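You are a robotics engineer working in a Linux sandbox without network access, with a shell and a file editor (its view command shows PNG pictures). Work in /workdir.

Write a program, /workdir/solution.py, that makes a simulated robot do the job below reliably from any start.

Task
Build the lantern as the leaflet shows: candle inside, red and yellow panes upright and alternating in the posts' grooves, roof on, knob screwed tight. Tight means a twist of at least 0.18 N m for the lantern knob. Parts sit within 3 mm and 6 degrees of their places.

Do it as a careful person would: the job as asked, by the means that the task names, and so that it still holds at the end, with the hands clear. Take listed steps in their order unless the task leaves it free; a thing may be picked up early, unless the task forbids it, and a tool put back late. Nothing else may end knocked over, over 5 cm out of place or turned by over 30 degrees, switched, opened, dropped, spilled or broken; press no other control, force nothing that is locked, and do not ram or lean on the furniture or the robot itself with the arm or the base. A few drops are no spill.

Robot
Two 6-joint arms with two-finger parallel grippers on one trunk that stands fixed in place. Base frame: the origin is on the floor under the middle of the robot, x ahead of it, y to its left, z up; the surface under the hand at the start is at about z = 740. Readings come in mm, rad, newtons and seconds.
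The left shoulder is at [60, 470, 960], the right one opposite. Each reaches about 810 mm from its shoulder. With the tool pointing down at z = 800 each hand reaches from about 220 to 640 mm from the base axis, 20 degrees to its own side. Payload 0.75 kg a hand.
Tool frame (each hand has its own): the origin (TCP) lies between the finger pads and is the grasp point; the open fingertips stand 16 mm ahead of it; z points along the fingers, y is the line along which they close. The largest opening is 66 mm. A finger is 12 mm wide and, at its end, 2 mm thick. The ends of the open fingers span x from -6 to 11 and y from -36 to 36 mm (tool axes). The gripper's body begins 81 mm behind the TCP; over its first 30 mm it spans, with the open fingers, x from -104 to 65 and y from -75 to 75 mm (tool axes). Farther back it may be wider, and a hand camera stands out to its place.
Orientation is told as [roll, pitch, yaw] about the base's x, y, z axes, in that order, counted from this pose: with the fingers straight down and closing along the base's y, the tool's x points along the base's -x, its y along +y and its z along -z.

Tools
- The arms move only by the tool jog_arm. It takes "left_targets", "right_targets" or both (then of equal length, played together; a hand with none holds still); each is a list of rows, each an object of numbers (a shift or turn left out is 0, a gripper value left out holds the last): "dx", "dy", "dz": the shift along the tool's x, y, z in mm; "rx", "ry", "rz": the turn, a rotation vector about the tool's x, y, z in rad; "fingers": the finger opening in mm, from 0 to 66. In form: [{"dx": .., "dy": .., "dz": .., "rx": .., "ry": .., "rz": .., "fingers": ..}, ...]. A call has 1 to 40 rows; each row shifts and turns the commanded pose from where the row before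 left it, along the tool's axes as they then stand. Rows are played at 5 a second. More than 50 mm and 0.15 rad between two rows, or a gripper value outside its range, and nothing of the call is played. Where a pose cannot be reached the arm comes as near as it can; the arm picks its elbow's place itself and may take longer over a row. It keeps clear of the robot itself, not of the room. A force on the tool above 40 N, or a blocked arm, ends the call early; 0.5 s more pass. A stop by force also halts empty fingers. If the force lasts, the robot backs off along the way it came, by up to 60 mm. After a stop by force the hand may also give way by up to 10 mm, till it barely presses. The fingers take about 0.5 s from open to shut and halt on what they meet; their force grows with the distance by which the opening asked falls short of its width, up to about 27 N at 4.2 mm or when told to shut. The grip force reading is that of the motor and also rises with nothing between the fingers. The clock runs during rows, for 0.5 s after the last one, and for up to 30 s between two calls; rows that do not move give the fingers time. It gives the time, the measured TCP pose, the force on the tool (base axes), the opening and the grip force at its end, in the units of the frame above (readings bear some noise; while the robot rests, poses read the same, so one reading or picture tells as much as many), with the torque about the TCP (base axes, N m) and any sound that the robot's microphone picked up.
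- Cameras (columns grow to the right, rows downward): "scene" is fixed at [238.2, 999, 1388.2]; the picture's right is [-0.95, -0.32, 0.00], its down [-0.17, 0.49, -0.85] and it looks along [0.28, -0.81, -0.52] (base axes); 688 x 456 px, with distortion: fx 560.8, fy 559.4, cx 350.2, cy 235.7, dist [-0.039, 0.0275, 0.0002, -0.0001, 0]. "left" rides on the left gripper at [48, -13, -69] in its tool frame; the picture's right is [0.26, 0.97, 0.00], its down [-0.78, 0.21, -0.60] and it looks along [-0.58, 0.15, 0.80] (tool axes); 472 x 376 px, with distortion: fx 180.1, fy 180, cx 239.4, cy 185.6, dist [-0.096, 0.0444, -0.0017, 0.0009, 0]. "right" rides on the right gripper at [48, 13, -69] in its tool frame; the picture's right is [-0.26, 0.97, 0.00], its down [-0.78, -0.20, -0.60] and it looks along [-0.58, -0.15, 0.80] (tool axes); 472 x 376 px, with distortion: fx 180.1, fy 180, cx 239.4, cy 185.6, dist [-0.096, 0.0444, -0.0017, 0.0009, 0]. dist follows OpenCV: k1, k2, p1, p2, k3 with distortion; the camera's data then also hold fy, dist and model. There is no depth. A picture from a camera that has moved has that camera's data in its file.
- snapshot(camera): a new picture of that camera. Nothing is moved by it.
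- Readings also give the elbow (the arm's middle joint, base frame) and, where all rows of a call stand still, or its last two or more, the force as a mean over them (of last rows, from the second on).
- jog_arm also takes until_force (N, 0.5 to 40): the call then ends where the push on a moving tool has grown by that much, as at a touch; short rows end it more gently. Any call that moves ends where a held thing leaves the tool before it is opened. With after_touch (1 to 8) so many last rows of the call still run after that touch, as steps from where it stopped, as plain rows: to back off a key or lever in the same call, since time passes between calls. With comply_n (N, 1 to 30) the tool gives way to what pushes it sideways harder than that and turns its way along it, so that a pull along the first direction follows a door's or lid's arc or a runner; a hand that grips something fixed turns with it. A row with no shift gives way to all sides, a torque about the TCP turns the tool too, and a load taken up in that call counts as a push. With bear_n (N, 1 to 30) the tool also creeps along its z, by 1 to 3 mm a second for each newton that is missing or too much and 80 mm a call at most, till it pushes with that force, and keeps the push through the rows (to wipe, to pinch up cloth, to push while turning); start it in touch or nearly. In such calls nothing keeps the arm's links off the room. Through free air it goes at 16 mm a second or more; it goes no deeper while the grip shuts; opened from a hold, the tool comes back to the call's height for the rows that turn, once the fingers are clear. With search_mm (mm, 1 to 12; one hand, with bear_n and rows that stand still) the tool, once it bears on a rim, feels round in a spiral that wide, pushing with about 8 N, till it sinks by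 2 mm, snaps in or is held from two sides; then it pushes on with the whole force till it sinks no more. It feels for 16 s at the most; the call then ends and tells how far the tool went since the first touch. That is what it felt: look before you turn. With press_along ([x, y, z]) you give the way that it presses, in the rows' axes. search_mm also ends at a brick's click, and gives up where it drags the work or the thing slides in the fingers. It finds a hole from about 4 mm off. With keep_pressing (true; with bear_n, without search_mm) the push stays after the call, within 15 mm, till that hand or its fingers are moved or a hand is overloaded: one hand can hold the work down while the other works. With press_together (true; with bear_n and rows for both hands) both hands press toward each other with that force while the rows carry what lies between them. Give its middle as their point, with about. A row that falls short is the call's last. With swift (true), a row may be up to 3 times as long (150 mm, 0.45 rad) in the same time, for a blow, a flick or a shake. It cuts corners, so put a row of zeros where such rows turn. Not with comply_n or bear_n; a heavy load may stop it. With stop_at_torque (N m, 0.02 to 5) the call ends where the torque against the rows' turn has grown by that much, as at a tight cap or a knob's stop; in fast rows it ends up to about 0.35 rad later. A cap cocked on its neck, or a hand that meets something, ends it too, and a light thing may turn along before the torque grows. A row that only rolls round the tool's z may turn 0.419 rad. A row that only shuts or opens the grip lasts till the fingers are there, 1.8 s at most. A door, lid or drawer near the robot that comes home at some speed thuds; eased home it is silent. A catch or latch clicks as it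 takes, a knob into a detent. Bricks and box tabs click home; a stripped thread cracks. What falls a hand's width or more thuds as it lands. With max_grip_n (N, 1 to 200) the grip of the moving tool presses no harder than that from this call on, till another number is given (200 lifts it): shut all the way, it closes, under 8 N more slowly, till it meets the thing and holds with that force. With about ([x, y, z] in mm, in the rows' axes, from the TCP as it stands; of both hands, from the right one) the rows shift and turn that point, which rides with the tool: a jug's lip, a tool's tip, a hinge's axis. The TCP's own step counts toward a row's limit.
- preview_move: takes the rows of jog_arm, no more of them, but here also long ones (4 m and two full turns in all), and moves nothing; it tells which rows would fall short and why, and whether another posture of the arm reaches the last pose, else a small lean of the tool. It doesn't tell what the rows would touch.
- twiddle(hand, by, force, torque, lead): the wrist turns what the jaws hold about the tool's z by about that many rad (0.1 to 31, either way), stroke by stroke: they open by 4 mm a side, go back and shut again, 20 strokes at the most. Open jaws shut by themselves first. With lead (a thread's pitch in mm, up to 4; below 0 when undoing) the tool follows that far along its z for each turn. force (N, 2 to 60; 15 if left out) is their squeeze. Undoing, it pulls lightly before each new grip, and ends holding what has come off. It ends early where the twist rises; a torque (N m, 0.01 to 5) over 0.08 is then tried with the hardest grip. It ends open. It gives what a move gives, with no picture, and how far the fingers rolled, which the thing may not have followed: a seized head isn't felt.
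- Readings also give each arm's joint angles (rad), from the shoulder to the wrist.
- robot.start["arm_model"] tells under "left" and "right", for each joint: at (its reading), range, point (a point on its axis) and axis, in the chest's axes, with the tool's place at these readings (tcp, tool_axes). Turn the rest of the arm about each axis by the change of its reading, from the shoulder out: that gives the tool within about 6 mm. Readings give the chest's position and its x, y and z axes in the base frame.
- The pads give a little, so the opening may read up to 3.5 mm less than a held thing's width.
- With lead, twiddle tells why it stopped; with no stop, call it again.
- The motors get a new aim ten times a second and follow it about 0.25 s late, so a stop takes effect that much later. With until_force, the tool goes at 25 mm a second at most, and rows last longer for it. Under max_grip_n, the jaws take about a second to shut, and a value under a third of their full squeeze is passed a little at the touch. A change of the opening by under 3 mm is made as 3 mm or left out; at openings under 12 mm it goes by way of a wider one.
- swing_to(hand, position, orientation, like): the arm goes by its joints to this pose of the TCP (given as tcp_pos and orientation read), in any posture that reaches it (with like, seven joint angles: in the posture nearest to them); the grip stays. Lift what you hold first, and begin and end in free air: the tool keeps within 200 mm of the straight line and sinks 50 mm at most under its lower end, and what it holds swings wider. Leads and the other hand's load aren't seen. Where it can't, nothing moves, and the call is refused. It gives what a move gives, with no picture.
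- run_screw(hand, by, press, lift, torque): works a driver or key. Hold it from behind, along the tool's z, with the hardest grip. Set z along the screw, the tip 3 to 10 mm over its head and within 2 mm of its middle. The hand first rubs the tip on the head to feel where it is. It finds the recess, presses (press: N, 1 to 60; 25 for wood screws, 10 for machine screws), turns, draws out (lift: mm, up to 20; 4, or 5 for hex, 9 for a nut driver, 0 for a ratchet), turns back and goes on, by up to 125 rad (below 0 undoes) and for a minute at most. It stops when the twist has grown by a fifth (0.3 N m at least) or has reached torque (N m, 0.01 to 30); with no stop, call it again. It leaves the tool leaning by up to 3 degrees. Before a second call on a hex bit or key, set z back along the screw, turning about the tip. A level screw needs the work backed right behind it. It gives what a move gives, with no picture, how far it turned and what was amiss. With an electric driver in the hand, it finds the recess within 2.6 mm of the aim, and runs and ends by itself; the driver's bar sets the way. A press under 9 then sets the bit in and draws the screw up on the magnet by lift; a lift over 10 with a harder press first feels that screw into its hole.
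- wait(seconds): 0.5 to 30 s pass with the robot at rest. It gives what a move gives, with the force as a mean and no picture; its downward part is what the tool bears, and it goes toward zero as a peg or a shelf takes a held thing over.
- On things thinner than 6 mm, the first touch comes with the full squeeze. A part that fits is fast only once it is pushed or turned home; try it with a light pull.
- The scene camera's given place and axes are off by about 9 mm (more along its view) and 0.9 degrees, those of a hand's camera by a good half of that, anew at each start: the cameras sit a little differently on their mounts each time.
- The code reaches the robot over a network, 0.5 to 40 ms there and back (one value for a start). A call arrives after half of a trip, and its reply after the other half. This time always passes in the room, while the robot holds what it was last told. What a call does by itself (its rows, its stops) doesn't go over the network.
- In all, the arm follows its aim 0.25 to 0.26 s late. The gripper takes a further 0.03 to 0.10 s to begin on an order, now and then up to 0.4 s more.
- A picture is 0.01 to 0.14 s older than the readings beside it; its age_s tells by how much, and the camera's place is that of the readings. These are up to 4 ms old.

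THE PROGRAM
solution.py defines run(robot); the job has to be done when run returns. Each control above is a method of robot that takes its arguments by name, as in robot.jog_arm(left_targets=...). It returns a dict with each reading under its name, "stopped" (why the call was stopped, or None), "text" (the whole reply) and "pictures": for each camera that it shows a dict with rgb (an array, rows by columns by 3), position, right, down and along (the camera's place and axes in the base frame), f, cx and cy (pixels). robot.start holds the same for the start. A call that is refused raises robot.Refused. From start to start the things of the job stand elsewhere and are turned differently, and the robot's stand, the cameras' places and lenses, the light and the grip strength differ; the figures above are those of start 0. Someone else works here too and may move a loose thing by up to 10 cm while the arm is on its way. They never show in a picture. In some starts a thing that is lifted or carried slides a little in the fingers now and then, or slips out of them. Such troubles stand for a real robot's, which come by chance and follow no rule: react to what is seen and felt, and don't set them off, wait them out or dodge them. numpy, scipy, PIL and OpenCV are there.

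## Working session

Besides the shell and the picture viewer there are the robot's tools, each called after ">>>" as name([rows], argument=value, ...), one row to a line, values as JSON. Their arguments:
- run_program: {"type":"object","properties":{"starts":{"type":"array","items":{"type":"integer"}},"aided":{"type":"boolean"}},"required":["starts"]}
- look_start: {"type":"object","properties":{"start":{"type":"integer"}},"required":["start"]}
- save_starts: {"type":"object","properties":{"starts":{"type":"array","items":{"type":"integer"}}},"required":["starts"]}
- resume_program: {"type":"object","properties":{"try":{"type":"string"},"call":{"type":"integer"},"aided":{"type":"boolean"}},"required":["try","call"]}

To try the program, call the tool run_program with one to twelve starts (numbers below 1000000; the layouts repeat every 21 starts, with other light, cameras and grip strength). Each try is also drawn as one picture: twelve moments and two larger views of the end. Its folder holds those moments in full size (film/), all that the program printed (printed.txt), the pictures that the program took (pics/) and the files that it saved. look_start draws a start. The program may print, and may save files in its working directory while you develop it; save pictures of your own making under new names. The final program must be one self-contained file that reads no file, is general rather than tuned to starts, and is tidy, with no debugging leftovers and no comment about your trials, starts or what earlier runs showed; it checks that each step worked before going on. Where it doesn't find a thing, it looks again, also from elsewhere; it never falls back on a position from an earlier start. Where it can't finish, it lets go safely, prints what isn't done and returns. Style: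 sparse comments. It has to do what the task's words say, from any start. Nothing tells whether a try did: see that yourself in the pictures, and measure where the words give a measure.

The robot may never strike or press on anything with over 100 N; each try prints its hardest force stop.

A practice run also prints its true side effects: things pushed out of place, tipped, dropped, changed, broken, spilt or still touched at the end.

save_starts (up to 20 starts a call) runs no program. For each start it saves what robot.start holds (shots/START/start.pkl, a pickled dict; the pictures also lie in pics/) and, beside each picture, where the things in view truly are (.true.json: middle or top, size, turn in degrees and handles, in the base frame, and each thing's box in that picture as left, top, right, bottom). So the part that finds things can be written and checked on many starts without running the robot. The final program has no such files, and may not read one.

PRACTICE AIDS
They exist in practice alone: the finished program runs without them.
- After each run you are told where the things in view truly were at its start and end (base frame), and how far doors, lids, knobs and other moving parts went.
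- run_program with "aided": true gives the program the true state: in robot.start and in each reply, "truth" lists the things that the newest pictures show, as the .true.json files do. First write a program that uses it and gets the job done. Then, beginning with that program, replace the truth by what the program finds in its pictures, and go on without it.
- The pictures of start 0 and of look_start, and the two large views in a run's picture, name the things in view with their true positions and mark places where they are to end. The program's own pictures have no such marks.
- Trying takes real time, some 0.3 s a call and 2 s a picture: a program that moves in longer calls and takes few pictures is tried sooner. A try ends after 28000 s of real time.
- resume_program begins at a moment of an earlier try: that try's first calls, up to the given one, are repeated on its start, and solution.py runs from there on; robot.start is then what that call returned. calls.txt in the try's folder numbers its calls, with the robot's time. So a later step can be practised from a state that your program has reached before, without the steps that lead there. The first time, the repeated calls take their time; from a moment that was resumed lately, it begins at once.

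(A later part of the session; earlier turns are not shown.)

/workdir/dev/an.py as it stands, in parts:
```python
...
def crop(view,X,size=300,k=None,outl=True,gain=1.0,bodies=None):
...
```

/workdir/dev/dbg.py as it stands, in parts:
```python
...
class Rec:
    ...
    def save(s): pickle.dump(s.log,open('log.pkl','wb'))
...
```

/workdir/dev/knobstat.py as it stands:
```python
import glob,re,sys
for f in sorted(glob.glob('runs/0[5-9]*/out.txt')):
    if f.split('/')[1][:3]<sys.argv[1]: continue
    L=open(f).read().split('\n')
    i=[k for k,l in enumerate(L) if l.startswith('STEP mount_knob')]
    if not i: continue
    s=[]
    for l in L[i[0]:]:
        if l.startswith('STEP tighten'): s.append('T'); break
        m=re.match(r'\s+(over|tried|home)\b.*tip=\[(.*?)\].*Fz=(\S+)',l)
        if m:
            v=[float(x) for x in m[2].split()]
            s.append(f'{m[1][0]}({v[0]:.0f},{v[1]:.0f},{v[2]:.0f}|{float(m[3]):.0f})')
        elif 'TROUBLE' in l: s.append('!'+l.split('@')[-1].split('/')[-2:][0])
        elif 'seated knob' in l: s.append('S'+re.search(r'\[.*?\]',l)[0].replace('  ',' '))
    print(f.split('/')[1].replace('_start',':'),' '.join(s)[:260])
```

>>> run_program(starts=[226,227,228,229,230,231])

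```text
start 226: the program ran to its end; ended at 1149 s after 574 calls; force stops 0; side effects: none; picture: runs/074_start226/film.png
truly, at the start (base frame, mm): lantern base middle [604.0, 153.0, 840.0], turned 168.0 degrees; battery candle middle [402.0, 84.0, 775.0], turned -174.0 degrees; lantern post middle [427.0, 510.0, 811.0], turned 166.0 degrees; lantern post middle [414.0, 456.0, 811.0], turned 166.0 degrees; lantern post middle [401.0, 403.0, 811.0], turned 166.0 degrees; lantern post middle [475.0, 498.0, 811.0], turned 166.0 degrees; lantern post middle [462.0, 445.0, 811.0], turned 166.0 degrees; lantern post middle [449.0, 391.0, 811.0], turned 166.0 degrees; yellow lantern pane middle [543.0, -83.0, 802.0], turned -110.0 degrees; red lantern pane middle [511.0, -170.0, 802.0], turned -110.0 degrees; yellow lantern pane middle [478.0, -257.0, 802.0], turned -110.0 degrees; red lantern pane middle [603.0, -105.0, 802.0], turned -110.0 degrees; yellow lantern pane middle [571.0, -193.0, 802.0], turned -110.0 degrees; red lantern pane middle [538.0, -280.0, 802.0], turned -110.0 degrees; lantern roof middle [656.0, 406.0, 768.0], turned 179.0 degrees; lantern knob middle [404.0, -125.0, 754.0], turned -131.0 degrees
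truly, at the end (base frame, mm): lantern base middle [463.0, 220.0, 840.0], turned 90.0 degrees; lantern post middle [464.0, 292.0, 817.0], turned 89.0 degrees; lantern post middle [526.0, 256.0, 817.0], turned 30.0 degrees; red lantern pane middle [494.0, 273.0, 824.0], turned 150.0 degrees; yellow lantern pane middle [433.0, 274.0, 824.0], turned -150.0 degrees; lantern roof middle [464.0, 220.0, 900.0], turned 150.0 degrees; lantern knob middle [463.0, 220.0, 948.0], turned -134.0 degrees; post holder middle [438.0, 451.0, 752.0], turned -104.0 degrees

start 227: the program ran to its end; ended at 1110 s after 582 calls; force stops 0; side effects: none; picture: runs/074_start227/film.png
truly, at the start (base frame, mm): lantern base middle [515.0, 185.0, 840.0], turned 69.0 degrees; battery candle middle [520.0, -334.0, 775.0], turned -91.0 degrees; lantern post middle [387.0, 488.0, 811.0], turned 174.0 degrees; lantern post middle [381.0, 433.0, 811.0], turned 174.0 degrees; lantern post middle [375.0, 378.0, 811.0], turned 174.0 degrees; lantern post middle [437.0, 482.0, 811.0], turned 174.0 degrees; lantern post middle [431.0, 427.0, 811.0], turned 174.0 degrees; lantern post middle [425.0, 373.0, 811.0], turned 174.0 degrees; yellow lantern pane middle [405.0, -5.0, 802.0], turned -89.0 degrees; red lantern pane middle [406.0, -98.0, 802.0], turned -89.0 degrees; yellow lantern pane middle [408.0, -191.0, 802.0], turned -89.0 degrees; red lantern pane middle [469.0, -4.0, 802.0], turned -89.0 degrees; yellow lantern pane middle [470.0, -97.0, 802.0], turned -89.0 degrees; red lantern pane middle [472.0, -190.0, 802.0], turned -89.0 degrees; lantern roof middle [622.0, 470.0, 768.0], turned -100.0 degrees; lantern knob middle [562.0, -105.0, 754.0],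 turned 87.0 degrees
truly, at the end (base frame, mm): lantern base middle [438.0, 198.0, 840.0], turned 89.0 degrees; lantern post middle [374.0, 163.0, 817.0], turned -153.0 degrees; lantern post middle [499.0, 161.0, 817.0], turned -31.0 degrees; lantern post middle [376.0, 235.0, 817.0], turned 147.0 degrees; lantern post middle [436.0, 126.0, 817.0], turned -91.0 degrees; yellow lantern pane middle [375.0, 200.0, 824.0], turned 89.0 degrees; yellow lantern pane middle [468.0, 144.0, 824.0], turned 30.0 degrees; red lantern pane middle [406.0, 144.0, 824.0], turned 149.0 degrees; lantern roof middle [438.0, 199.0, 900.0], turned -151.0 degrees; lantern knob middle [438.0, 198.0, 948.0], turned 152.0 degrees; post holder middle [406.0, 430.0, 752.0], turned -96.0 degrees

start 228: the program ran to its end; ended at 1430 s after 709 calls; force stops 0; side effects: none; picture: runs/074_start228/film.png
truly, at the start (base frame, mm): lantern base middle [411.0, 180.0, 840.0], turned 177.0 degrees; battery candle middle [640.0, -64.0, 775.0], turned 122.0 degrees; lantern post middle [301.0, 512.0, 811.0], turned 177.0 degrees; lantern post middle [298.0, 457.0, 811.0], turned 177.0 degrees; lantern post middle [296.0, 402.0, 811.0], turned 177.0 degrees; lantern post middle [351.0, 509.0, 811.0], turned 177.0 degrees; lantern post middle [348.0, 454.0, 811.0], turned 177.0 degrees; lantern post middle [345.0, 399.0, 811.0], turned 177.0 degrees; yellow lantern pane middle [427.0, -28.0, 802.0], turned -92.0 degrees; red lantern pane middle [424.0, -121.0, 802.0], turned -92.0 degrees; yellow lantern pane middle [421.0, -214.0, 802.0], turned -92.0 degrees; red lantern pane middle [491.0, -30.0, 802.0], turned -92.0 degrees; yellow lantern pane middle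 [488.0, -123.0, 802.0], turned -92.0 degrees; red lantern pane middle [484.0, -216.0, 802.0], turned -92.0 degrees; lantern roof middle [588.0, 435.0, 768.0], turned 100.0 degrees; lantern knob middle [647.0, 264.0, 754.0], turned -25.0 degrees
truly, at the end (base frame, mm): lantern base middle [411.0, 185.0, 840.0], turned 173.0 degrees; lantern post middle [339.0, 195.0, 817.0], turned 173.0 degrees; lantern post middle [438.0, 119.0, 817.0], turned -67.0 degrees; lantern post middle [367.0, 128.0, 817.0], turned -127.0 degrees; yellow lantern pane middle [403.0, 123.0, 824.0], turned 173.0 degrees; red lantern pane middle [353.0, 162.0, 824.0], turned 112.0 degrees; lantern roof middle [410.0, 185.0, 900.0], turned 52.0 degrees; lantern knob middle [411.0, 185.0, 948.0], turned 5.0 degrees; post holder middle [323.0, 456.0, 752.0], turned -93.0 degrees; red red date dish middle [421.0, -836.0, 762.0], turned 2.0 degrees

start 229: the program ran to its end; ended at 1153 s after 591 calls; force stops 0; side effects: none; picture: runs/074_start229/film.png
truly, at the start (base frame, mm): lantern base middle [465.0, 169.0, 840.0], turned 93.0 degrees; battery candle middle [532.0, -49.0, 775.0], turned -12.0 degrees; lantern post middle [413.0, 450.0, 811.0], turned 159.0 degrees; lantern post middle [393.0, 399.0, 811.0], turned 159.0 degrees; lantern post middle [373.0, 348.0, 811.0], turned 159.0 degrees; lantern post middle [460.0, 432.0, 811.0], turned 159.0 degrees; lantern post middle [440.0, 381.0, 811.0], turned 159.0 degrees; lantern post middle [420.0, 330.0, 811.0], turned 159.0 degrees; yellow lantern pane middle [390.0, -13.0, 802.0], turned -86.0 degrees; red lantern pane middle [396.0, -106.0, 802.0], turned -86.0 degrees; yellow lantern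 pane middle [402.0, -199.0, 802.0], turned -86.0 degrees; red lantern pane middle [454.0, -9.0, 802.0], turned -86.0 degrees; yellow lantern pane middle [460.0, -102.0, 802.0], turned -86.0 degrees; red lantern pane middle [466.0, -195.0, 802.0], turned -86.0 degrees; lantern roof middle [633.0, 482.0, 768.0], turned -87.0 degrees; lantern knob middle [591.0, -252.0, 754.0], turned 122.0 degrees
truly, at the end (base frame, mm): lantern base middle [465.0, 169.0, 840.0], turned 93.0 degrees; lantern post middle [526.0, 208.0, 817.0], turned 33.0 degrees; lantern post middle [405.0, 130.0, 817.0], turned -147.0 degrees; lantern post middle [462.0, 241.0, 817.0], turned 93.0 degrees; lantern post middle [401.0, 202.0, 817.0], turned 152.0 degrees; yellow lantern pane middle [431.0, 221.0, 824.0], turned -147.0 degrees; red lantern pane middle [403.0, 166.0, 824.0], turned 93.0 degrees; red lantern pane middle [494.0, 224.0, 824.0], turned 153.0 degrees; lantern roof middle [466.0, 168.0, 900.0], turned -87.0 degrees; lantern knob middle [465.0, 169.0, 948.0], turned -147.0 degrees; post holder middle [416.0, 390.0, 752.0], turned -111.0 degrees

start 230: the program ran to its end; ended at 1235 s after 629 calls; force stops 0; side effects: none; picture: runs/074_start230/film.png
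truly, at the start (base frame, mm): lantern base middle [610.0, 122.0, 840.0], turned 3.0 degrees; battery candle middle [752.0, -183.0, 775.0], turned -67.0 degrees; lantern post middle [433.0, 392.0, 811.0], turned -176.0 degrees; lantern post middle [437.0, 337.0, 811.0], turned -176.0 degrees; lantern post middle [441.0, 282.0, 811.0], turned -176.0 degrees; lantern post middle [483.0, 396.0, 811.0], turned -176.0 degrees; lantern post middle [487.0, 341.0, 811.0], turned -176.0 degrees; lantern post middle [491.0, 286.0, 811.0], turned -176.0 degrees; yellow lantern pane middle [461.0, -121.0, 802.0], turned -97.0 degrees; red lantern pane middle [449.0, -213.0, 802.0], turned -97.0 degrees; yellow lantern pane middle [438.0, -305.0, 802.0], turned -97.0 degrees; red lantern pane middle [525.0, -129.0, 802.0], turned -97.0 degrees; yellow lantern pane middle [513.0, -221.0, 802.0], turned -97.0 degrees; red lantern pane middle [501.0, -313.0, 802.0], turned -97.0 degrees; lantern roof middle [639.0, 361.0, 768.0], turned 87.0 degrees; lantern knob middle [611.0, -80.0, 754.0], turned 4.0 degrees
truly, at the end (base frame, mm): lantern base middle [470.0, 132.0, 840.0], turned 20.0 degrees; lantern post middle [457.0, 61.0, 817.0], turned -101.0 degrees; lantern post middle [525.0, 85.0, 817.0], turned -39.0 degrees; lantern post middle [402.0, 108.0, 817.0], turned -161.0 degrees; yellow lantern pane middle [491.0, 73.0, 824.0], turned 20.0 degrees; red lantern pane middle [430.0, 85.0, 824.0], turned -41.0 degrees; lantern roof middle [470.0, 132.0, 900.0], turned 79.0 degrees; lantern knob middle [470.0, 132.0, 948.0], turned -136.0 degrees; post holder middle [462.0, 339.0, 752.0], turned -86.0 degrees

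start 231: the program ran to its end; ended at 1049 s after 545 calls; force stops 0; side effects: none; picture: runs/074_start231/film.png
truly, at the start (base frame, mm): lantern base middle [613.0, 146.0, 840.0], turned -8.0 degrees; battery candle middle [643.0, -92.0, 775.0], turned 0.0 degrees; lantern post middle [364.0, 408.0, 811.0], turned -175.0 degrees; lantern post middle [369.0, 354.0, 811.0], turned -175.0 degrees; lantern post middle [374.0, 299.0, 811.0], turned -175.0 degrees; lantern post middle [413.0, 413.0, 811.0], turned -175.0 degrees; lantern post middle [419.0, 358.0, 811.0], turned -175.0 degrees; lantern post middle [424.0, 304.0, 811.0], turned -175.0 degrees; yellow lantern pane middle [354.0, 11.0, 802.0], turned -82.0 degrees; red lantern pane middle [366.0, -81.0, 802.0], turned -82.0 degrees; yellow lantern pane middle [379.0, -173.0, 802.0], turned -82.0 degrees; red lantern pane middle [417.0, 20.0, 802.0], turned -82.0 degrees; yellow lantern pane middle [430.0, -72.0, 802.0], turned -82.0 degrees; red lantern pane middle [443.0, -164.0, 802.0], turned -82.0 degrees; lantern roof middle [671.0, 443.0, 768.0], turned -77.0 degrees; lantern knob middle [564.0, -122.0, 754.0], turned 33.0 degrees
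truly, at the end (base frame, mm): lantern base middle [484.0, 174.0, 840.0], turned -43.0 degrees; lantern post middle [415.0, 153.0, 817.0], turned -164.0 degrees; lantern post middle [468.0, 104.0, 817.0], turned -105.0 degrees; lantern post middle [537.0, 125.0, 817.0], turned -43.0 degrees; red lantern pane middle [441.0, 129.0, 824.0], turned -43.0 degrees; yellow lantern pane middle [502.0, 114.0, 824.0], turned 17.0 degrees; lantern roof middle [484.0, 174.0, 900.0], turned -103.0 degrees; lantern knob middle [484.0, 174.0, 948.0], turned -161.0 degrees; post holder middle [393.0, 356.0, 752.0], turned -85.0 degrees
```

```bash
cd /workdir; for s in 226 227 228 229 230 231; do echo "== $s"; tail -n 12 runs/074_start$s/printed.txt; done; python3 dev/knobstat.py 074 2>&1 | tail -20
```

```text
== 226
== 227
== 228
== 229
== 230
== 231
```

View /workdir/runs/074_start228/film.png

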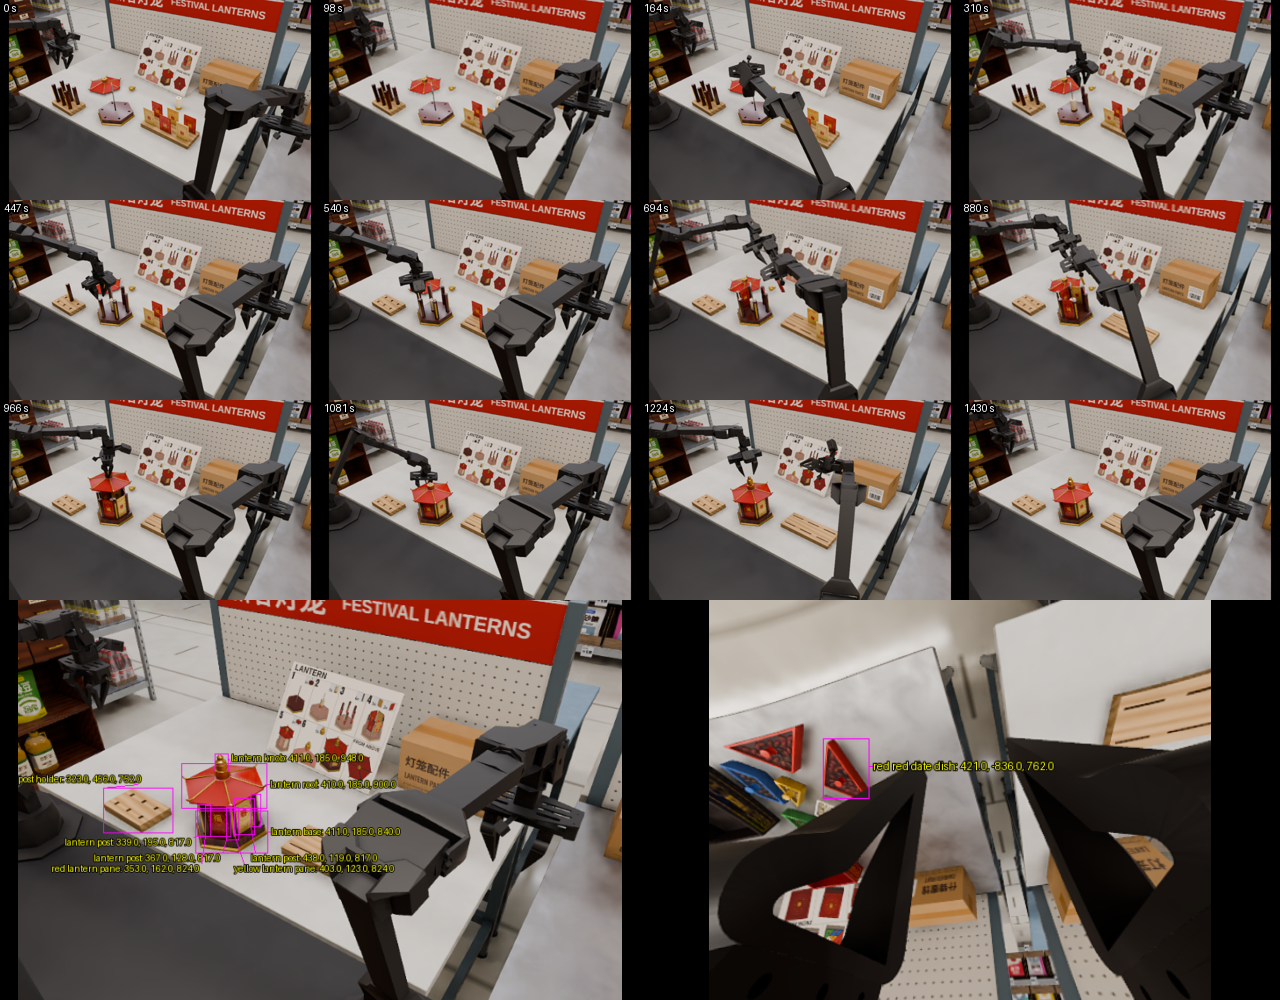

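```bash
cd /workdir; cat dev/knobstat.py; ls runs/074_start226; ls runs/074_start226/film | head -20; tail -n 25 runs/074_start226/calls.txt | cut -c1-260; wc -c runs/074_start2*/printed.txt
```

```text
import glob,re,sys
for f in sorted(glob.glob('runs/0[5-9]*/out.txt')):
    if f.split('/')[1][:3]<sys.argv[1]: continue
    L=open(f).read().split('\n')
    i=[k for k,l in enumerate(L) if l.startswith('STEP mount_knob')]
    if not i: continue
    s=[]
    for l in L[i[0]:]:
        if l.startswith('STEP tighten'): s.append('T'); break
        m=re.match(r'\s+(over|tried|home)\b.*tip=\[(.*?)\].*Fz=(\S+)',l)
        if m:
            v=[float(x) for x in m[2].split()]
            s.append(f'{m[1][0]}({v[0]:.0f},{v[1]:.0f},{v[2]:.0f}|{float(m[3]):.0f})')
        elif 'TROUBLE' in l: s.append('!'+l.split('@')[-1].split('/')[-2:][0])
        elif 'seated knob' in l: s.append('S'+re.search(r'\[.*?\]',l)[0].replace('  ',' '))
    print(f.split('/')[1].replace('_start',':'),' '.join(s)[:260])
calls.txt
film
film.png
pics
printed.txt
solution.py
00_0s.png
01_62s.png
02_128s.png
03_213s.png
04_291s.png
05_392s.png
06_531s.png
07_628s.png
08_728s.png
09_851s.png
10_967s.png
11_1149s.png
550 1115.6 s jog_arm
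551 1116.8 s jog_arm
552 1117.9 s jog_arm
553 1119.0 s jog_arm
554 1120.1 s jog_arm
555 1121.2 s jog_arm
556 1122.3 s jog_arm
557 1123.4 s jog_arm
558 1124.6 s jog_arm
559 1125.7 s jog_arm
560 1126.8 s jog_arm
561 1127.9 s jog_arm
562 1129.0 s jog_arm
563 1130.1 s jog_arm
564 1131.2 s jog_arm
565 1132.4 s jog_arm
566 1133.5 s jog_arm
567 1134.7 s jog_arm
568 1135.8 s jog_arm
569 1136.9 s jog_arm
570 1138.0 s jog_arm
571 1139.2 s jog_arm
572 1140.5 s jog_arm
573 1142.2 s jog_arm
574 1148.6 s jog_arm
0 runs/074_start226/printed.txt
0 runs/074_start227/printed.txt
0 runs/074_start228/printed.txt
0 runs/074_start229/printed.txt
0 runs/074_start230/printed.txt
0 runs/074_start231/printed.txt
0 total
```

```bash
cd /workdir; python3 - <<'E'
from PIL import Image
S=[226,227,228,229,230,231]
W=Image.new('RGB',(640*3,400*2))
for i,s in enumerate(S):
    im=Image.open(f'runs/074_start{s}/film.png').crop((0,600,640,1000))
    W.paste(im,((i%3)*640,(i//3)*400))
W.save('/tmp/ends074.png')
E
```

```text
(no output)
```

View /tmp/ends074.png

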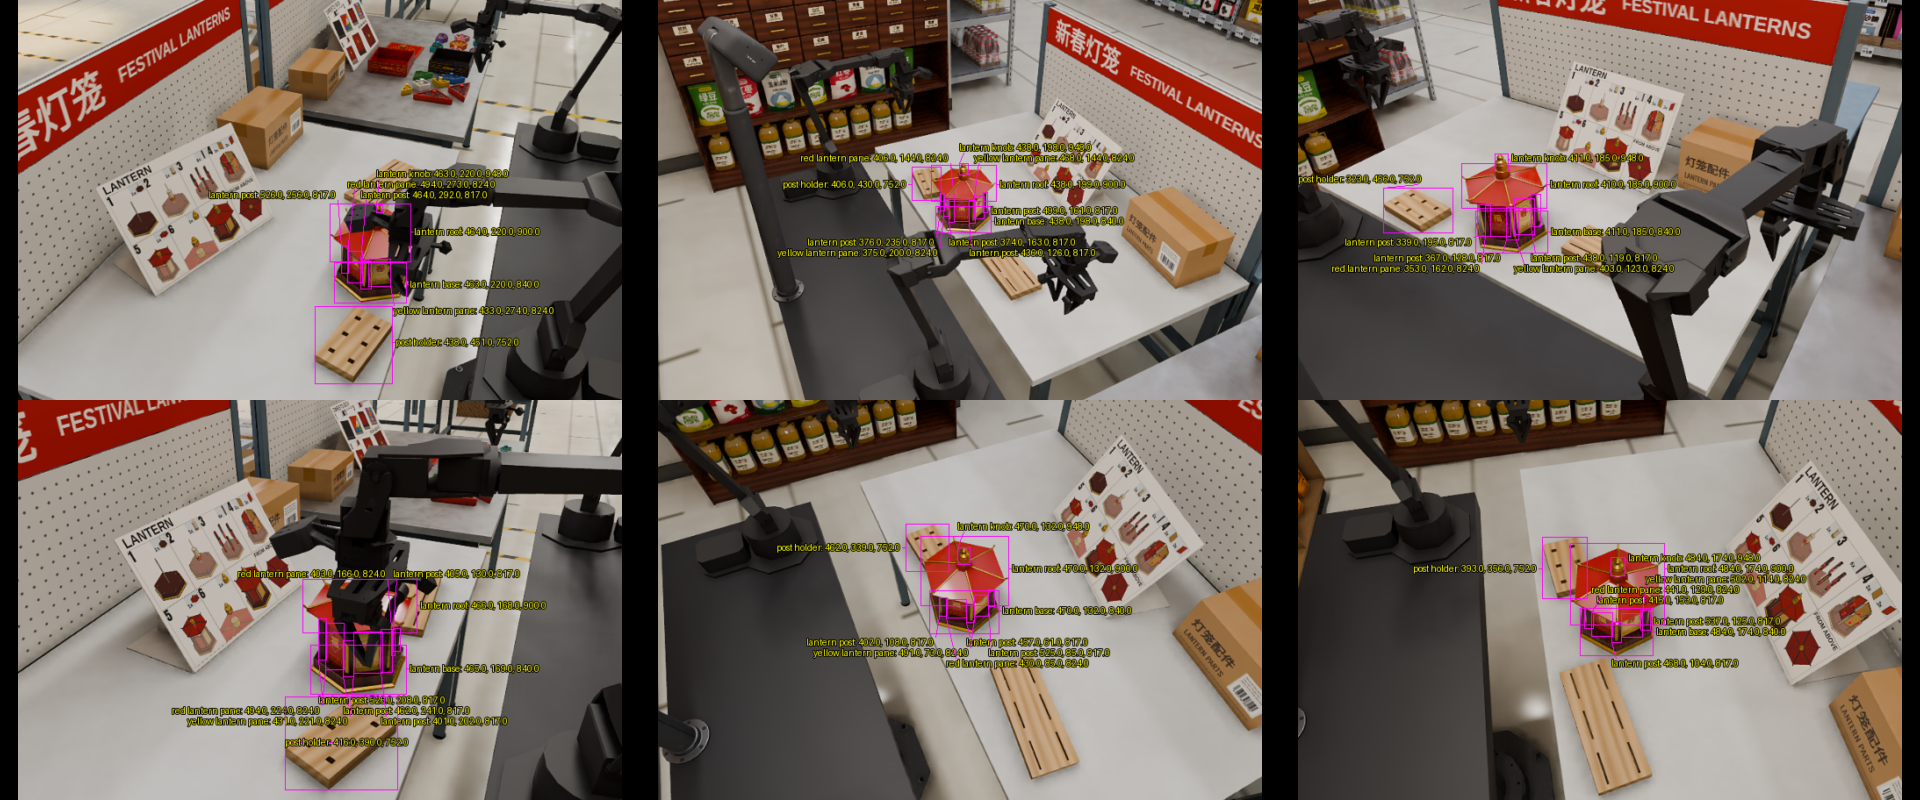

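```bash
cd /workdir; grep -n "def tighten" -A 120 solution.py | cut -c1-170; grep -n "def nip_up" -A 50 solution.py | cut -c1-170
```

```text
2496:    def tighten(self):
2497-        hold = KNOB_HANDLING.holds[0]
2498-        ways = taking(self.knob.pose() @ turns(24) @ hold.pose)
2499-        options = [(cost + norm(twist(arm.pose(), ways[k, 2])) / 100, arm, ways[k, 2]) for arm in self.arms
2500-                   for cost, k in Space(self, arm, alone=True).ranked(ways, 40)]
2501-        if not options:
2502-            raise Trouble('the knob is out of reach')
2503-        _, arm, G = min(options, key=first)
2504-        self.park(self.other(arm))
2505-        if norm(twist(arm.pose(), G)[:3]) > 45:
2506-            self.go(arm, G @ lift(-35), 42)
2507-        snug, frictions, heights = False, [], []
2508-        for _ in range(14):
2509-            arm.grip(42)
2510-            frictions.append(self.grip_knob(arm, 0 if snug else -2.65))
2511-            heights.append(self.knob.local()[2, 3] - KNOB_SEAT)
2512-            run_down = heights[-1] < max(.6 * THREAD, max(heights) - .6 * THREAD)
2513-            if snug and run_down and self.nip_up(arm) - np.median(frictions) > TIGHT + .02:
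2514-                self.tight = True
2515-                return self.withdraw(arm, 45)
2516-            snug = arm.roll(2.7 - arm.q[5], .2, stop_at_torque=.12) is not None
2517-        raise Trouble('the knob does not come tight')
2518-
2519-    def nip_up(self, arm):
2520-        """Turns on until the fingers have slid over a few ridges of the knob; returns the torque that they reached."""
2521-        torques = [0.0]
2522-        while len(torques) <= 20 and arm.roll(.04, .02) is None:
2523-            torques.append(arm.torque())
2524-        return np.mean(sorted(torques)[-3:])
2525-
2526-    def undone(self):
2527-        groups = {'candle': [self.candle], 'posts': self.posts, 'panes': self.panes, 'roof': [self.roof], 'knob': [self.knob]}
2528-        return [name for name, parts in groups.items() if self.loose(parts)] + ['tightening'] * (not self.tight)
2529-
2530-    def held_parts(self):
2531-        return [body for body in self.bodies if body.holder in self.arms]
2532-
2533-    def next_step(self):
2534-        if any(self.mishaps[body.grasp] > (3 if body in self.posts + self.panes else 1) for body in self.held_parts()):
2535-            return self.bring_within_reach
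2536-        if not self.arranged and self.loose(self.panes) and self.held_parts() in ([], [self.base]):
2537-            return self.arrange
2538-        return {'candle': self.mount_candle, 'posts': self.mount_post, 'panes': self.mount_pane, 'roof': self.mount_roof,
2539-                'knob': self.mount_knob, 'tightening': self.tighten}[self.undone()[0]]
2540-
2541-    def free(self, arm):
2542-        if Route(Space(self, arm), arm.opening, ()).room(arm.q) < 8:
2543-            self.withdraw(arm, 45)
2544-
2545-    def recover(self):
2546-        """Frees the empty hands, and finds what has slipped from them or been moved."""
2547-        reply = self.robot.wait(seconds=1)
2548-        for arm in self.arms:
2549-            arm.read(reply)
2550-            body = self.held(arm)
2551-            if body and not body.grasp.hold.fits(arm.opening):
2552-                holder, seat = body.home
2553-                fell_back = holder is not None and norm((holder.pose() @ seat - body.pose())[:3, 3]) < NEAR_HOME
2554-                body.put(*(body.home if fell_back else (None, tf((*body.middle()[:2], TABLE_Z)))))
2555-                body.missing = True
2556-            elif body:
2557-                body.missing = False
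2558-                self.note_hold(body)
2559-        for arm in self.arms:
2560-            if self.held(arm) is None:
2561-                self.free(arm)
2562-        for body in self.bodies:
2563-            if body.missing:
2564-                if not (body.holder and self.confirm(body)):
2565-                    self.hunt(body)
2566-                self.stand_back()
2567-
2568-    def hunt(self, body):
2569-        """Looks for a thing all over the table. If it is not there, its seat is looked at again next time."""
2570-        holder, seat = body.holder, body.seat
2571-        self.arranged, body.tumbled = False, True
2572-        self.mishaps[body.name] += 1
2573-        try:
2574-            for thing in (self.roof, self.pane_rack, self.post_rack, self.base) if body is self.knob else ():
2575-                near = norm((thing.middle() - body.middle())[:2]) < 130 * self.mishaps[body.name]
2576-                if thing.holder is None and near and self.find_knob_on(thing):
2577-                    return
2578-            (self.find_fallen if body in self.posts + self.panes else self.find)(body)
2579-        except Trouble:
2580-            if holder:
2581-                body.put(holder, seat)
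2582-                body.tumbled = False
2583-            raise
2584-
2585-    def let_go(self, arm):
2586-        """Puts whatever the hand holds down on the table as it is."""
2587-        body, space = self.held(arm), Space(self, arm, alone=True)
2588-        X, level = self.bulk(body, np.eye(4)), self.handling(body).level
2589-        shifts = [xy - X.mean(0)[:2] for _, xy in self.spots(body) if not level]
2590-        for shift in shifts + sorted(grid(*[np.arange(-300, 301, 15)] * 2), key=norm):
2591-            drop = tf((*shift, TABLE_Z + 1 - X[:, 2].min()))
2592-            G, middle = drop @ arm.pose(), apply(drop, X.mean(0))
2593-            on_table = self.within_bounds(middle) and self.brink(middle) < .4
2594-            if (on_table and strain(arm.solve(G)) < np.inf and space.room(G, hand_balls(arm.opening)) > 0
2595-                    and self.floor_gaps(X[:, :2] + shift, []).min() > 5):
2596-                self.go(arm, lift(30) @ G, level=level)
2597-                self.move(arm, lift(-9 * arm.laden) @ G, step=6, learn=0)
2598-                body.put(None, G @ body.local())
2599-                self.doubt(body, 3)
2600-                return self.withdraw(arm)
2601-        raise Trouble(f'there is no place to put the {body.name} down')
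2602-
2603-    def build(self):
2604-        failures, sound = Counter(), True
2605-        while self.undone():
2606-            try:
2607-                if not sound:
2608-                    self.recover()
2609-                latest, self.plan, sound = self.plan and self.plan.body, None, True
2610-                self.watch(latest)
2611-                self.next_step()()
2612-            except (*SETBACKS, self.robot.Refused) as trouble:
2613-                stage, sound = sum(body.holder is self.base for body in self.bodies), False
2614-                failures[stage] += 1
2615-                if failures[stage] > (12 if stage else 20) or failures.total() > 55:
2616-                    raise
2519:    def nip_up(self, arm):
2520-        """Turns on until the fingers have slid over a few ridges of the knob; returns the torque that they reached."""
2521-        torques = [0.0]
2522-        while len(torques) <= 20 and arm.roll(.04, .02) is None:
2523-            torques.append(arm.torque())
2524-        return np.mean(sorted(torques)[-3:])
2525-
2526-    def undone(self):
2527-        groups = {'candle': [self.candle], 'posts': self.posts, 'panes': self.panes, 'roof': [self.roof], 'knob': [self.knob]}
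2528-        return [name for name, parts in groups.items() if self.loose(parts)] + ['tightening'] * (not self.tight)
2529-
2530-    def held_parts(self):
2531-        return [body for body in self.bodies if body.holder in self.arms]
2532-
2533-    def next_step(self):
2534-        if any(self.mishaps[body.grasp] > (3 if body in self.posts + self.panes else 1) for body in self.held_parts()):
2535-            return self.bring_within_reach
2536-        if not self.arranged and self.loose(self.panes) and self.held_parts() in ([], [self.base]):
2537-            return self.arrange
2538-        return {'candle': self.mount_candle, 'posts': self.mount_post, 'panes': self.mount_pane, 'roof': self.mount_roof,
2539-                'knob': self.mount_knob, 'tightening': self.tighten}[self.undone()[0]]
2540-
2541-    def free(self, arm):
2542-        if Route(Space(self, arm), arm.opening, ()).room(arm.q) < 8:
2543-            self.withdraw(arm, 45)
2544-
2545-    def recover(self):
2546-        """Frees the empty hands, and finds what has slipped from them or been moved."""
2547-        reply = self.robot.wait(seconds=1)
2548-        for arm in self.arms:
2549-            arm.read(reply)
2550-            body = self.held(arm)
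2551-            if body and not body.grasp.hold.fits(arm.opening):
2552-                holder, seat = body.home
2553-                fell_back = holder is not None and norm((holder.pose() @ seat - body.pose())[:3, 3]) < NEAR_HOME
2554-                body.put(*(body.home if fell_back else (None, tf((*body.middle()[:2], TABLE_Z)))))
2555-                body.missing = True
2556-            elif body:
2557-                body.missing = False
2558-                self.note_hold(body)
2559-        for arm in self.arms:
2560-            if self.held(arm) is None:
2561-                self.free(arm)
2562-        for body in self.bodies:
2563-            if body.missing:
2564-                if not (body.holder and self.confirm(body)):
2565-                    self.hunt(body)
2566-                self.stand_back()
2567-
2568-    def hunt(self, body):
2569-        """Looks for a thing all over the table. If it is not there, its seat is looked at again next time."""
```

```bash
cd /workdir; tail -n 110 solution.py | cut -c1-170; echo ----; grep -n "#" solution.py | cut -c1-170 | head -80; grep -n "open(\|print(\|import " solution.py
```

```text
            torques.append(arm.torque())
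        return np.mean(sorted(torques)[-3:])

    def undone(self):
        groups = {'candle': [self.candle], 'posts': self.posts, 'panes': self.panes, 'roof': [self.roof], 'knob': [self.knob]}
        return [name for name, parts in groups.items() if self.loose(parts)] + ['tightening'] * (not self.tight)

    def held_parts(self):
        return [body for body in self.bodies if body.holder in self.arms]

    def next_step(self):
        if any(self.mishaps[body.grasp] > (3 if body in self.posts + self.panes else 1) for body in self.held_parts()):
            return self.bring_within_reach
        if not self.arranged and self.loose(self.panes) and self.held_parts() in ([], [self.base]):
            return self.arrange
        return {'candle': self.mount_candle, 'posts': self.mount_post, 'panes': self.mount_pane, 'roof': self.mount_roof,
                'knob': self.mount_knob, 'tightening': self.tighten}[self.undone()[0]]

    def free(self, arm):
        if Route(Space(self, arm), arm.opening, ()).room(arm.q) < 8:
            self.withdraw(arm, 45)

    def recover(self):
        """Frees the empty hands, and finds what has slipped from them or been moved."""
        reply = self.robot.wait(seconds=1)
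        for arm in self.arms:
            arm.read(reply)
            body = self.held(arm)
            if body and not body.grasp.hold.fits(arm.opening):
                holder, seat = body.home
                fell_back = holder is not None and norm((holder.pose() @ seat - body.pose())[:3, 3]) < NEAR_HOME
                body.put(*(body.home if fell_back else (None, tf((*body.middle()[:2], TABLE_Z)))))
                body.missing = True
            elif body:
                body.missing = False
                self.note_hold(body)
        for arm in self.arms:
            if self.held(arm) is None:
                self.free(arm)
        for body in self.bodies:
            if body.missing:
                if not (body.holder and self.confirm(body)):
                    self.hunt(body)
                self.stand_back()

    def hunt(self, body):
        """Looks for a thing all over the table. If it is not there, its seat is looked at again next time."""
        holder, seat = body.holder, body.seat
        self.arranged, body.tumbled = False, True
        self.mishaps[body.name] += 1
        try:
            for thing in (self.roof, self.pane_rack, self.post_rack, self.base) if body is self.knob else ():
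                near = norm((thing.middle() - body.middle())[:2]) < 130 * self.mishaps[body.name]
                if thing.holder is None and near and self.find_knob_on(thing):
                    return
            (self.find_fallen if body in self.posts + self.panes else self.find)(body)
        except Trouble:
            if holder:
                body.put(holder, seat)
                body.tumbled = False
            raise

    def let_go(self, arm):
        """Puts whatever the hand holds down on the table as it is."""
        body, space = self.held(arm), Space(self, arm, alone=True)
        X, level = self.bulk(body, np.eye(4)), self.handling(body).level
        shifts = [xy - X.mean(0)[:2] for _, xy in self.spots(body) if not level]
        for shift in shifts + sorted(grid(*[np.arange(-300, 301, 15)] * 2), key=norm):
            drop = tf((*shift, TABLE_Z + 1 - X[:, 2].min()))
            G, middle = drop @ arm.pose(), apply(drop, X.mean(0))
            on_table = self.within_bounds(middle) and self.brink(middle) < .4
            if (on_table and strain(arm.solve(G)) < np.inf and space.room(G, hand_balls(arm.opening)) > 0
                    and self.floor_gaps(X[:, :2] + shift, []).min() > 5):
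                self.go(arm, lift(30) @ G, level=level)
                self.move(arm, lift(-9 * arm.laden) @ G, step=6, learn=0)
                body.put(None, G @ body.local())
                self.doubt(body, 3)
                return self.withdraw(arm)
        raise Trouble(f'there is no place to put the {body.name} down')

    def build(self):
        failures, sound = Counter(), True
        while self.undone():
            try:
                if not sound:
                    self.recover()
                latest, self.plan, sound = self.plan and self.plan.body, None, True
                self.watch(latest)
                self.next_step()()
            except (*SETBACKS, self.robot.Refused) as trouble:
                stage, sound = sum(body.holder is self.base for body in self.bodies), False
                failures[stage] += 1
                if failures[stage] > (12 if stage else 20) or failures.total() > 55:
                    raise
                self.mishaps.update(body.grasp for body in self.held_parts())
                for grasp in self.plan.grasps if self.plan and self.plan.body.holder is not self.base else ():
                    self.mishaps[grasp.arm, grasp.hold] += 1.5


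def run(robot):
    job = Job(robot)
    try:
        job.survey()
        job.build()
    except (*SETBACKS, robot.Refused) as trouble:
        print(f'Not done: {", ".join(job.undone())}; {trouble}.')
    for arm in job.arms:
        with suppress(*SETBACKS, robot.Refused):
            (job.let_go if job.held(arm) else job.free)(arm)
    job.stand_back()
----
35:# ---------------------------------------------------------------- geometry
176:        # Beyond a sharp edge, the planes of the faces alone would underrate a distance.
216:# ---------------------------------------------------------------- the parts
218:# Colours are relative to the white of the table; ANY stands for one that cannot be foreseen.
274:# ---------------------------------------------------------------- pictures
437:# ---------------------------------------------------------------- what is known
598:                # The points of one edge share much of their error.
609:# ---------------------------------------------------------------- the arms
863:# ---------------------------------------------------------------- keeping clear
1034:# ---------------------------------------------------------------- the work place
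1174:                # Its flat faces keep it from twisting in the fingers.
1290:# ---------------------------------------------------------------- finding things on the table
1310:# For each shape: a colour that gives it away, and the ways in which it then rests on the table.
1620:# ---------------------------------------------------------------- finding what has fallen
1624:# The characters on the panes, row by row from the top.
1630:# A pane that lies flat mirrors the lamps and looks pale.
1774:            # It is perched on the rod, where taking it anew will centre it.
1787:# ---------------------------------------------------------------- choosing how to carry a thing
1907:                # From far out it has to be slid, and tips less with a low grip.
1974:# ---------------------------------------------------------------- taking and placing
1995:            # There is little room between the fingers, and little height to grip.
2041:        # The round rod turns in the fingers.
2063:                # It has to clear its rack even if it has slid in the fingers.
2186:        # The roof's hole narrows in its boss.
2193:            # Turned back while it is pressed, the knob would lock and wring itself out of the fingers.
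2227:            # A pane slides the last bit by itself, so the fingers can stay off the posts.
2251:            # It has slipped from the fingers over its seat, and may well have slid home.
2262:# ---------------------------------------------------------------- the job
2314:    # Where things go on the table
2391:    # The steps
2489:            # Seen from above, the bare boss of the roof can pass for the knob.
2:from collections import Counter
3:from contextlib import contextmanager, suppress
4:from copy import copy
5:from functools import lru_cache
6:from heapq import heappop, heappush
7:from itertools import islice, product, takewhile
9:import cv2
10:import numpy as np
11:from scipy.ndimage import map_coordinates
12:from scipy.spatial import ConvexHull
13:from scipy.spatial.distance import cdist
14:from scipy.spatial.transform import Rotation
2628:        print(f'Not done: {", ".join(job.undone())}; {trouble}.')
```

>>> run_program(starts=[232,233,234,235,236,237])

```text
start 232: the program ran to its end; ended at 1188 s after 628 calls; force stops 0; side effects: none; picture: runs/075_start232/film.png
truly, at the start (base frame, mm): lantern base middle [545.0, 167.0, 840.0], turned -120.0 degrees; battery candle middle [320.0, 146.0, 775.0], turned -98.0 degrees; lantern post middle [338.0, 455.0, 811.0], turned 179.0 degrees; lantern post middle [337.0, 400.0, 811.0], turned 179.0 degrees; lantern post middle [336.0, 345.0, 811.0], turned 179.0 degrees; lantern post middle [388.0, 454.0, 811.0], turned 179.0 degrees; lantern post middle [387.0, 399.0, 811.0], turned 179.0 degrees; lantern post middle [386.0, 344.0, 811.0], turned 179.0 degrees; yellow lantern pane middle [380.0, -83.0, 802.0], turned -64.0 degrees; red lantern pane middle [421.0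, -166.0, 802.0], turned -64.0 degrees; yellow lantern pane middle [462.0, -250.0, 802.0], turned -64.0 degrees; red lantern pane middle [437.0, -55.0, 802.0], turned -64.0 degrees; yellow lantern pane middle [478.0, -138.0, 802.0], turned -64.0 degrees; red lantern pane middle [519.0, -222.0, 802.0], turned -64.0 degrees; lantern roof middle [591.0, 455.0, 768.0], turned 92.0 degrees; lantern knob middle [684.0, -180.0, 754.0], turned 49.0 degrees
truly, at the end (base frame, mm): lantern base middle [458.0, 188.0, 840.0], turned -100.0 degrees; lantern post middle [525.0, 213.0, 817.0], turned 21.0 degrees; lantern post middle [390.0, 163.0, 817.0], turned -159.0 degrees; lantern post middle [470.0, 259.0, 817.0], turned 82.0 degrees; lantern post middle [403.0, 234.0, 817.0], turned 140.0 degrees; yellow lantern pane middle [497.0, 236.0, 824.0], turned -40.0 degrees; yellow lantern pane middle [397.0, 198.0, 824.0], turned 80.0 degrees; red lantern pane middle [436.0, 246.0, 824.0], turned -160.0 degrees; lantern roof middle [458.0, 188.0, 900.0], turned 80.0 degrees; lantern knob middle [458.0, 188.0, 948.0], turned -175.0 degrees; post holder middle [362.0, 399.0, 752.0], turned -91.0 degrees

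start 233: the program ran to its end; ended at 1099 s after 540 calls; force stops 0; side effects: none; picture: runs/075_start233/film.png
truly, at the start (base frame, mm): lantern base middle [382.0, 6.0, 840.0], turned 177.0 degrees; battery candle middle [587.0, -21.0, 775.0], turned -146.0 degrees; lantern post middle [313.0, 357.0, 811.0], turned 174.0 degrees; lantern post middle [307.0, 303.0, 811.0], turned 174.0 degrees; lantern post middle [302.0, 248.0, 811.0], turned 174.0 degrees; lantern post middle [362.0, 353.0, 811.0], turned 174.0 degrees; lantern post middle [357.0, 298.0, 811.0], turned 174.0 degrees; lantern post middle [352.0, 243.0, 811.0], turned 174.0 degrees; yellow lantern pane middle [430.0, -259.0, 802.0], turned -69.0 degrees; red lantern pane middle [464.0, -345.0, 802.0], turned -69.0 degrees; yellow lantern pane middle [497.0, -432.0, 802.0], turned -69.0 degrees; red lantern pane middle [490.0, -235.0, 802.0], turned -69.0 degrees; yellow lantern pane middle [523.0, -322.0, 802.0], turned -69.0 degrees; red lantern pane middle [557.0, -409.0, 802.0], turned -69.0 degrees; lantern roof middle [587.0, 280.0, 768.0], turned 64.0 degrees; lantern knob middle [597.0, -110.0, 754.0], turned 103.0 degrees
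truly, at the end (base frame, mm): lantern base middle [359.0, 87.0, 840.0], turned 120.0 degrees; lantern post middle [396.0, 149.0, 817.0], turned 61.0 degrees; lantern post middle [324.0, 149.0, 817.0], turned 120.0 degrees; yellow lantern pane middle [360.0, 149.0, 824.0], turned -180.0 degrees; lantern roof middle [360.0, 86.0, 900.0], turned 0.0 degrees; lantern knob middle [359.0, 87.0, 948.0], turned -161.0 degrees; post holder middle [332.0, 300.0, 752.0], turned -96.0 degrees; pane holder middle [496.0, -333.0, 751.0], turned -69.0 degrees

start 234: the program ran to its end; ended at 1054 s after 537 calls; force stops 0; side effects: none; picture: runs/075_start234/film.png
truly, at the start (base frame, mm): lantern base middle [589.0, 158.0, 840.0], turned -22.0 degrees; battery candle middle [677.0, -71.0, 775.0], turned -94.0 degrees; lantern post middle [384.0, 459.0, 811.0], turned 178.0 degrees; lantern post middle [382.0, 404.0, 811.0], turned 178.0 degrees; lantern post middle [379.0, 349.0, 811.0], turned 178.0 degrees; lantern post middle [434.0, 457.0, 811.0], turned 178.0 degrees; lantern post middle [432.0, 402.0, 811.0], turned 178.0 degrees; lantern post middle [429.0, 347.0, 811.0], turned 178.0 degrees; yellow lantern pane middle [379.0, -18.0, 802.0], turned -89.0 degrees; red lantern pane middle [379.0, -111.0, 802.0], turned -89.0 degrees; yellow lantern pane middle [380.0, -204.0, 802.0], turned -89.0 degrees; red lantern pane middle [443.0, -17.0, 802.0], turned -89.0 degrees; yellow lantern pane middle [443.0, -110.0, 802.0], turned -89.0 degrees; red lantern pane middle [444.0, -203.0, 802.0], turned -89.0 degrees; lantern roof middle [603.0, 462.0, 768.0], turned 84.0 degrees; lantern knob middle [527.0, -315.0, 754.0], turned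 34.0 degrees
truly, at the end (base frame, mm): lantern base middle [436.0, 182.0, 840.0], turned 20.0 degrees; lantern post middle [449.0, 253.0, 817.0], turned 80.0 degrees; lantern post middle [368.0, 157.0, 817.0], turned -160.0 degrees; lantern post middle [423.0, 111.0, 817.0], turned -100.0 degrees; yellow lantern pane middle [375.0, 193.0, 824.0], turned 79.0 degrees; red lantern pane middle [415.0, 241.0, 824.0], turned -160.0 degrees; lantern roof middle [436.0, 182.0, 900.0], turned 19.0 degrees; lantern knob middle [436.0, 182.0, 948.0], turned -138.0 degrees; post holder middle [406.0, 403.0, 752.0], turned -92.0 degrees

start 235: the program ran to its end; ended at 1177 s after 589 calls; force stops 0; side effects: none; picture: runs/075_start235/film.png
truly, at the start (base frame, mm): lantern base middle [488.0, 102.0, 840.0], turned -81.0 degrees; battery candle middle [640.0, -6.0, 775.0], turned -72.0 degrees; lantern post middle [379.0, 413.0, 811.0], turned 174.0 degrees; lantern post middle [373.0, 359.0, 811.0], turned 174.0 degrees; lantern post middle [368.0, 304.0, 811.0], turned 174.0 degrees; lantern post middle [429.0, 408.0, 811.0], turned 174.0 degrees; lantern post middle [423.0, 353.0, 811.0], turned 174.0 degrees; lantern post middle [417.0, 299.0, 811.0], turned 174.0 degrees; yellow lantern pane middle [486.0, -104.0, 802.0], turned -90.0 degrees; red lantern pane middle [487.0, -197.0, 802.0], turned -90.0 degrees; yellow lantern pane middle [488.0, -290.0, 802.0], turned -90.0 degrees; red lantern pane middle [550.0, -103.0, 802.0], turned -90.0 degrees; yellow lantern pane middle [551.0, -196.0, 802.0], turned -90.0 degrees; red lantern pane middle [552.0, -289.0, 802.0], turned -90.0 degrees; lantern roof middle [606.0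, 352.0, 768.0], turned 172.0 degrees; lantern knob middle [418.0, -294.0, 754.0], turned 179.0 degrees
truly, at the end (base frame, mm): lantern base middle [424.0, 137.0, 840.0], turned -40.0 degrees; lantern post middle [356.0, 112.0, 817.0], turned -160.0 degrees; lantern post middle [479.0, 91.0, 817.0], turned -40.0 degrees; lantern post middle [412.0, 66.0, 817.0], turned -100.0 degrees; yellow lantern pane middle [446.0, 79.0, 824.0], turned -160.0 degrees; red lantern pane middle [384.0, 89.0, 824.0], turned 140.0 degrees; lantern roof middle [424.0, 137.0, 900.0], turned 140.0 degrees; lantern knob middle [424.0, 137.0, 948.0], turned -138.0 degrees; post holder middle [398.0, 356.0, 752.0], turned -96.0 degrees

start 236: the program ran to its end; ended at 1297 s after 679 calls; force stops 0; side effects: none; picture: runs/075_start236/film.png
truly, at the start (base frame, mm): lantern base middle [446.0, 83.0, 840.0], turned -160.0 degrees; battery candle middle [681.0, 83.0, 775.0], turned -178.0 degrees; lantern post middle [401.0, 359.0, 811.0], turned -178.0 degrees; lantern post middle [403.0, 304.0, 811.0], turned -178.0 degrees; lantern post middle [404.0, 249.0, 811.0], turned -178.0 degrees; lantern post middle [451.0, 360.0, 811.0], turned -178.0 degrees; lantern post middle [453.0, 305.0, 811.0], turned -178.0 degrees; lantern post middle [454.0, 250.0, 811.0], turned -178.0 degrees; yellow lantern pane middle [588.0, -196.0, 802.0], turned -102.0 degrees; red lantern pane middle [568.0, -286.0, 802.0], turned -102.0 degrees; yellow lantern pane middle [549.0, -377.0, 802.0], turned -102.0 degrees; red lantern pane middle [651.0, -209.0, 802.0], turned -102.0 degrees; yellow lantern pane middle [631.0, -300.0, 802.0], turned -102.0 degrees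; red lantern pane middle [611.0, -391.0, 802.0], turned -102.0 degrees; lantern roof middle [639.0, 379.0, 768.0], turned 89.0 degrees; lantern knob middle [416.0, -78.0, 754.0], turned -40.0 degrees
truly, at the end (base frame, mm): lantern base middle [404.0, 89.0, 840.0], turned -172.0 degrees; lantern post middle [475.0, 99.0, 817.0], turned 8.0 degrees; lantern post middle [377.0, 22.0, 817.0], turned -111.0 degrees; lantern post middle [448.0, 32.0, 817.0], turned -52.0 degrees; lantern post middle [332.0, 78.0, 817.0], turned -171.0 degrees; red lantern pane middle [413.0, 27.0, 824.0], turned -172.0 degrees; yellow lantern pane middle [355.0, 50.0, 824.0], turned -51.0 degrees; lantern roof middle [404.0, 88.0, 900.0], turned 68.0 degrees; lantern knob middle [404.0, 89.0, 948.0], turned -118.0 degrees; post holder middle [428.0, 305.0, 752.0], turned -88.0 degrees

start 237: the program ran to its end; ended at 1095 s after 579 calls; force stops 0; side effects: none; picture: runs/075_start237/film.png
truly, at the start (base frame, mm): lantern base middle [617.0, 137.0, 840.0], turned -11.0 degrees; battery candle middle [437.0, 94.0, 775.0], turned 18.0 degrees; lantern post middle [402.0, 450.0, 811.0], turned -176.0 degrees; lantern post middle [406.0, 395.0, 811.0], turned -176.0 degrees; lantern post middle [410.0, 340.0, 811.0], turned -176.0 degrees; lantern post middle [452.0, 454.0, 811.0], turned -176.0 degrees; lantern post middle [456.0, 399.0, 811.0], turned -176.0 degrees; lantern post middle [460.0, 344.0, 811.0], turned -176.0 degrees; yellow lantern pane middle [415.0, -123.0, 802.0], turned -82.0 degrees; red lantern pane middle [428.0, -215.0, 802.0], turned -82.0 degrees; yellow lantern pane middle [441.0, -307.0, 802.0], turned -82.0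 degrees; red lantern pane middle [479.0, -114.0, 802.0], turned -82.0 degrees; yellow lantern pane middle [491.0, -207.0, 802.0], turned -82.0 degrees; red lantern pane middle [504.0, -299.0, 802.0], turned -82.0 degrees; lantern roof middle [715.0, 462.0, 768.0], turned 167.0 degrees; lantern knob middle [432.0, 18.0, 754.0], turned -30.0 degrees
truly, at the end (base frame, mm): lantern base middle [509.0, 209.0, 840.0], turned 29.0 degrees; lantern post middle [446.0, 175.0, 817.0], turned -152.0 degrees; lantern post middle [508.0, 137.0, 817.0], turned -91.0 degrees; lantern post middle [571.0, 172.0, 817.0], turned -33.0 degrees; red lantern pane middle [477.0, 156.0, 824.0], turned -32.0 degrees; yellow lantern pane middle [540.0, 155.0, 824.0], turned 29.0 degrees; lantern roof middle [510.0, 209.0, 900.0], turned 149.0 degrees; lantern knob middle [509.0, 209.0, 948.0], turned -150.0 degrees; post holder middle [430.0, 397.0, 752.0], turned -86.0 degrees
```

```bash
cd /workdir; cmp solution.py dev/final_074.py && echo same; wc -c runs/075_start2*/printed.txt; python3 - <<'E'
from PIL import Image
import glob
S=[232,233,234,235,236,237]
W=Image.new('RGB',(640*3,400*2))
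for i,s in enumerate(S):
    im=Image.open(f'runs/075_start{s}/film.png').crop((0,600,640,1000))
    W.paste(im,((i%3)*640,(i//3)*400))
W.save('/tmp/ends075.png')
E
ls runs/075_start232/pics | wc -l; ls runs/075_start232/pics | tail -12; cat runs/075_start232/pics/$(ls runs/075_start232/pics | grep json | tail -1)
```

```text
same
0 runs/075_start232/printed.txt
0 runs/075_start233/printed.txt
0 runs/075_start234/printed.txt
0 runs/075_start235/printed.txt
0 runs/075_start236/printed.txt
0 runs/075_start237/printed.txt
0 total
366
587_left.json
587_left.png
599_left.json
599_left.png
609_left.json
609_left.png
620_left.json
620_left.png
629_left.json
629_left.png
638_left.json
638_left.png
{"position": [408.1, 205.3, 1015.2], "right": [0.3768, 0.9254, 0.0419], "down": [0.7029, -0.315, 0.6377], "along": [0.6033, -0.2108, -0.7691], "f": 180.1, "cx": 239.4, "cy": 185.6, "fy": 180.0, "dist": [-0.096, 0.0444, -0.0017, 0.0009, 0], "model": "radial", "age_s": 0.025}
```

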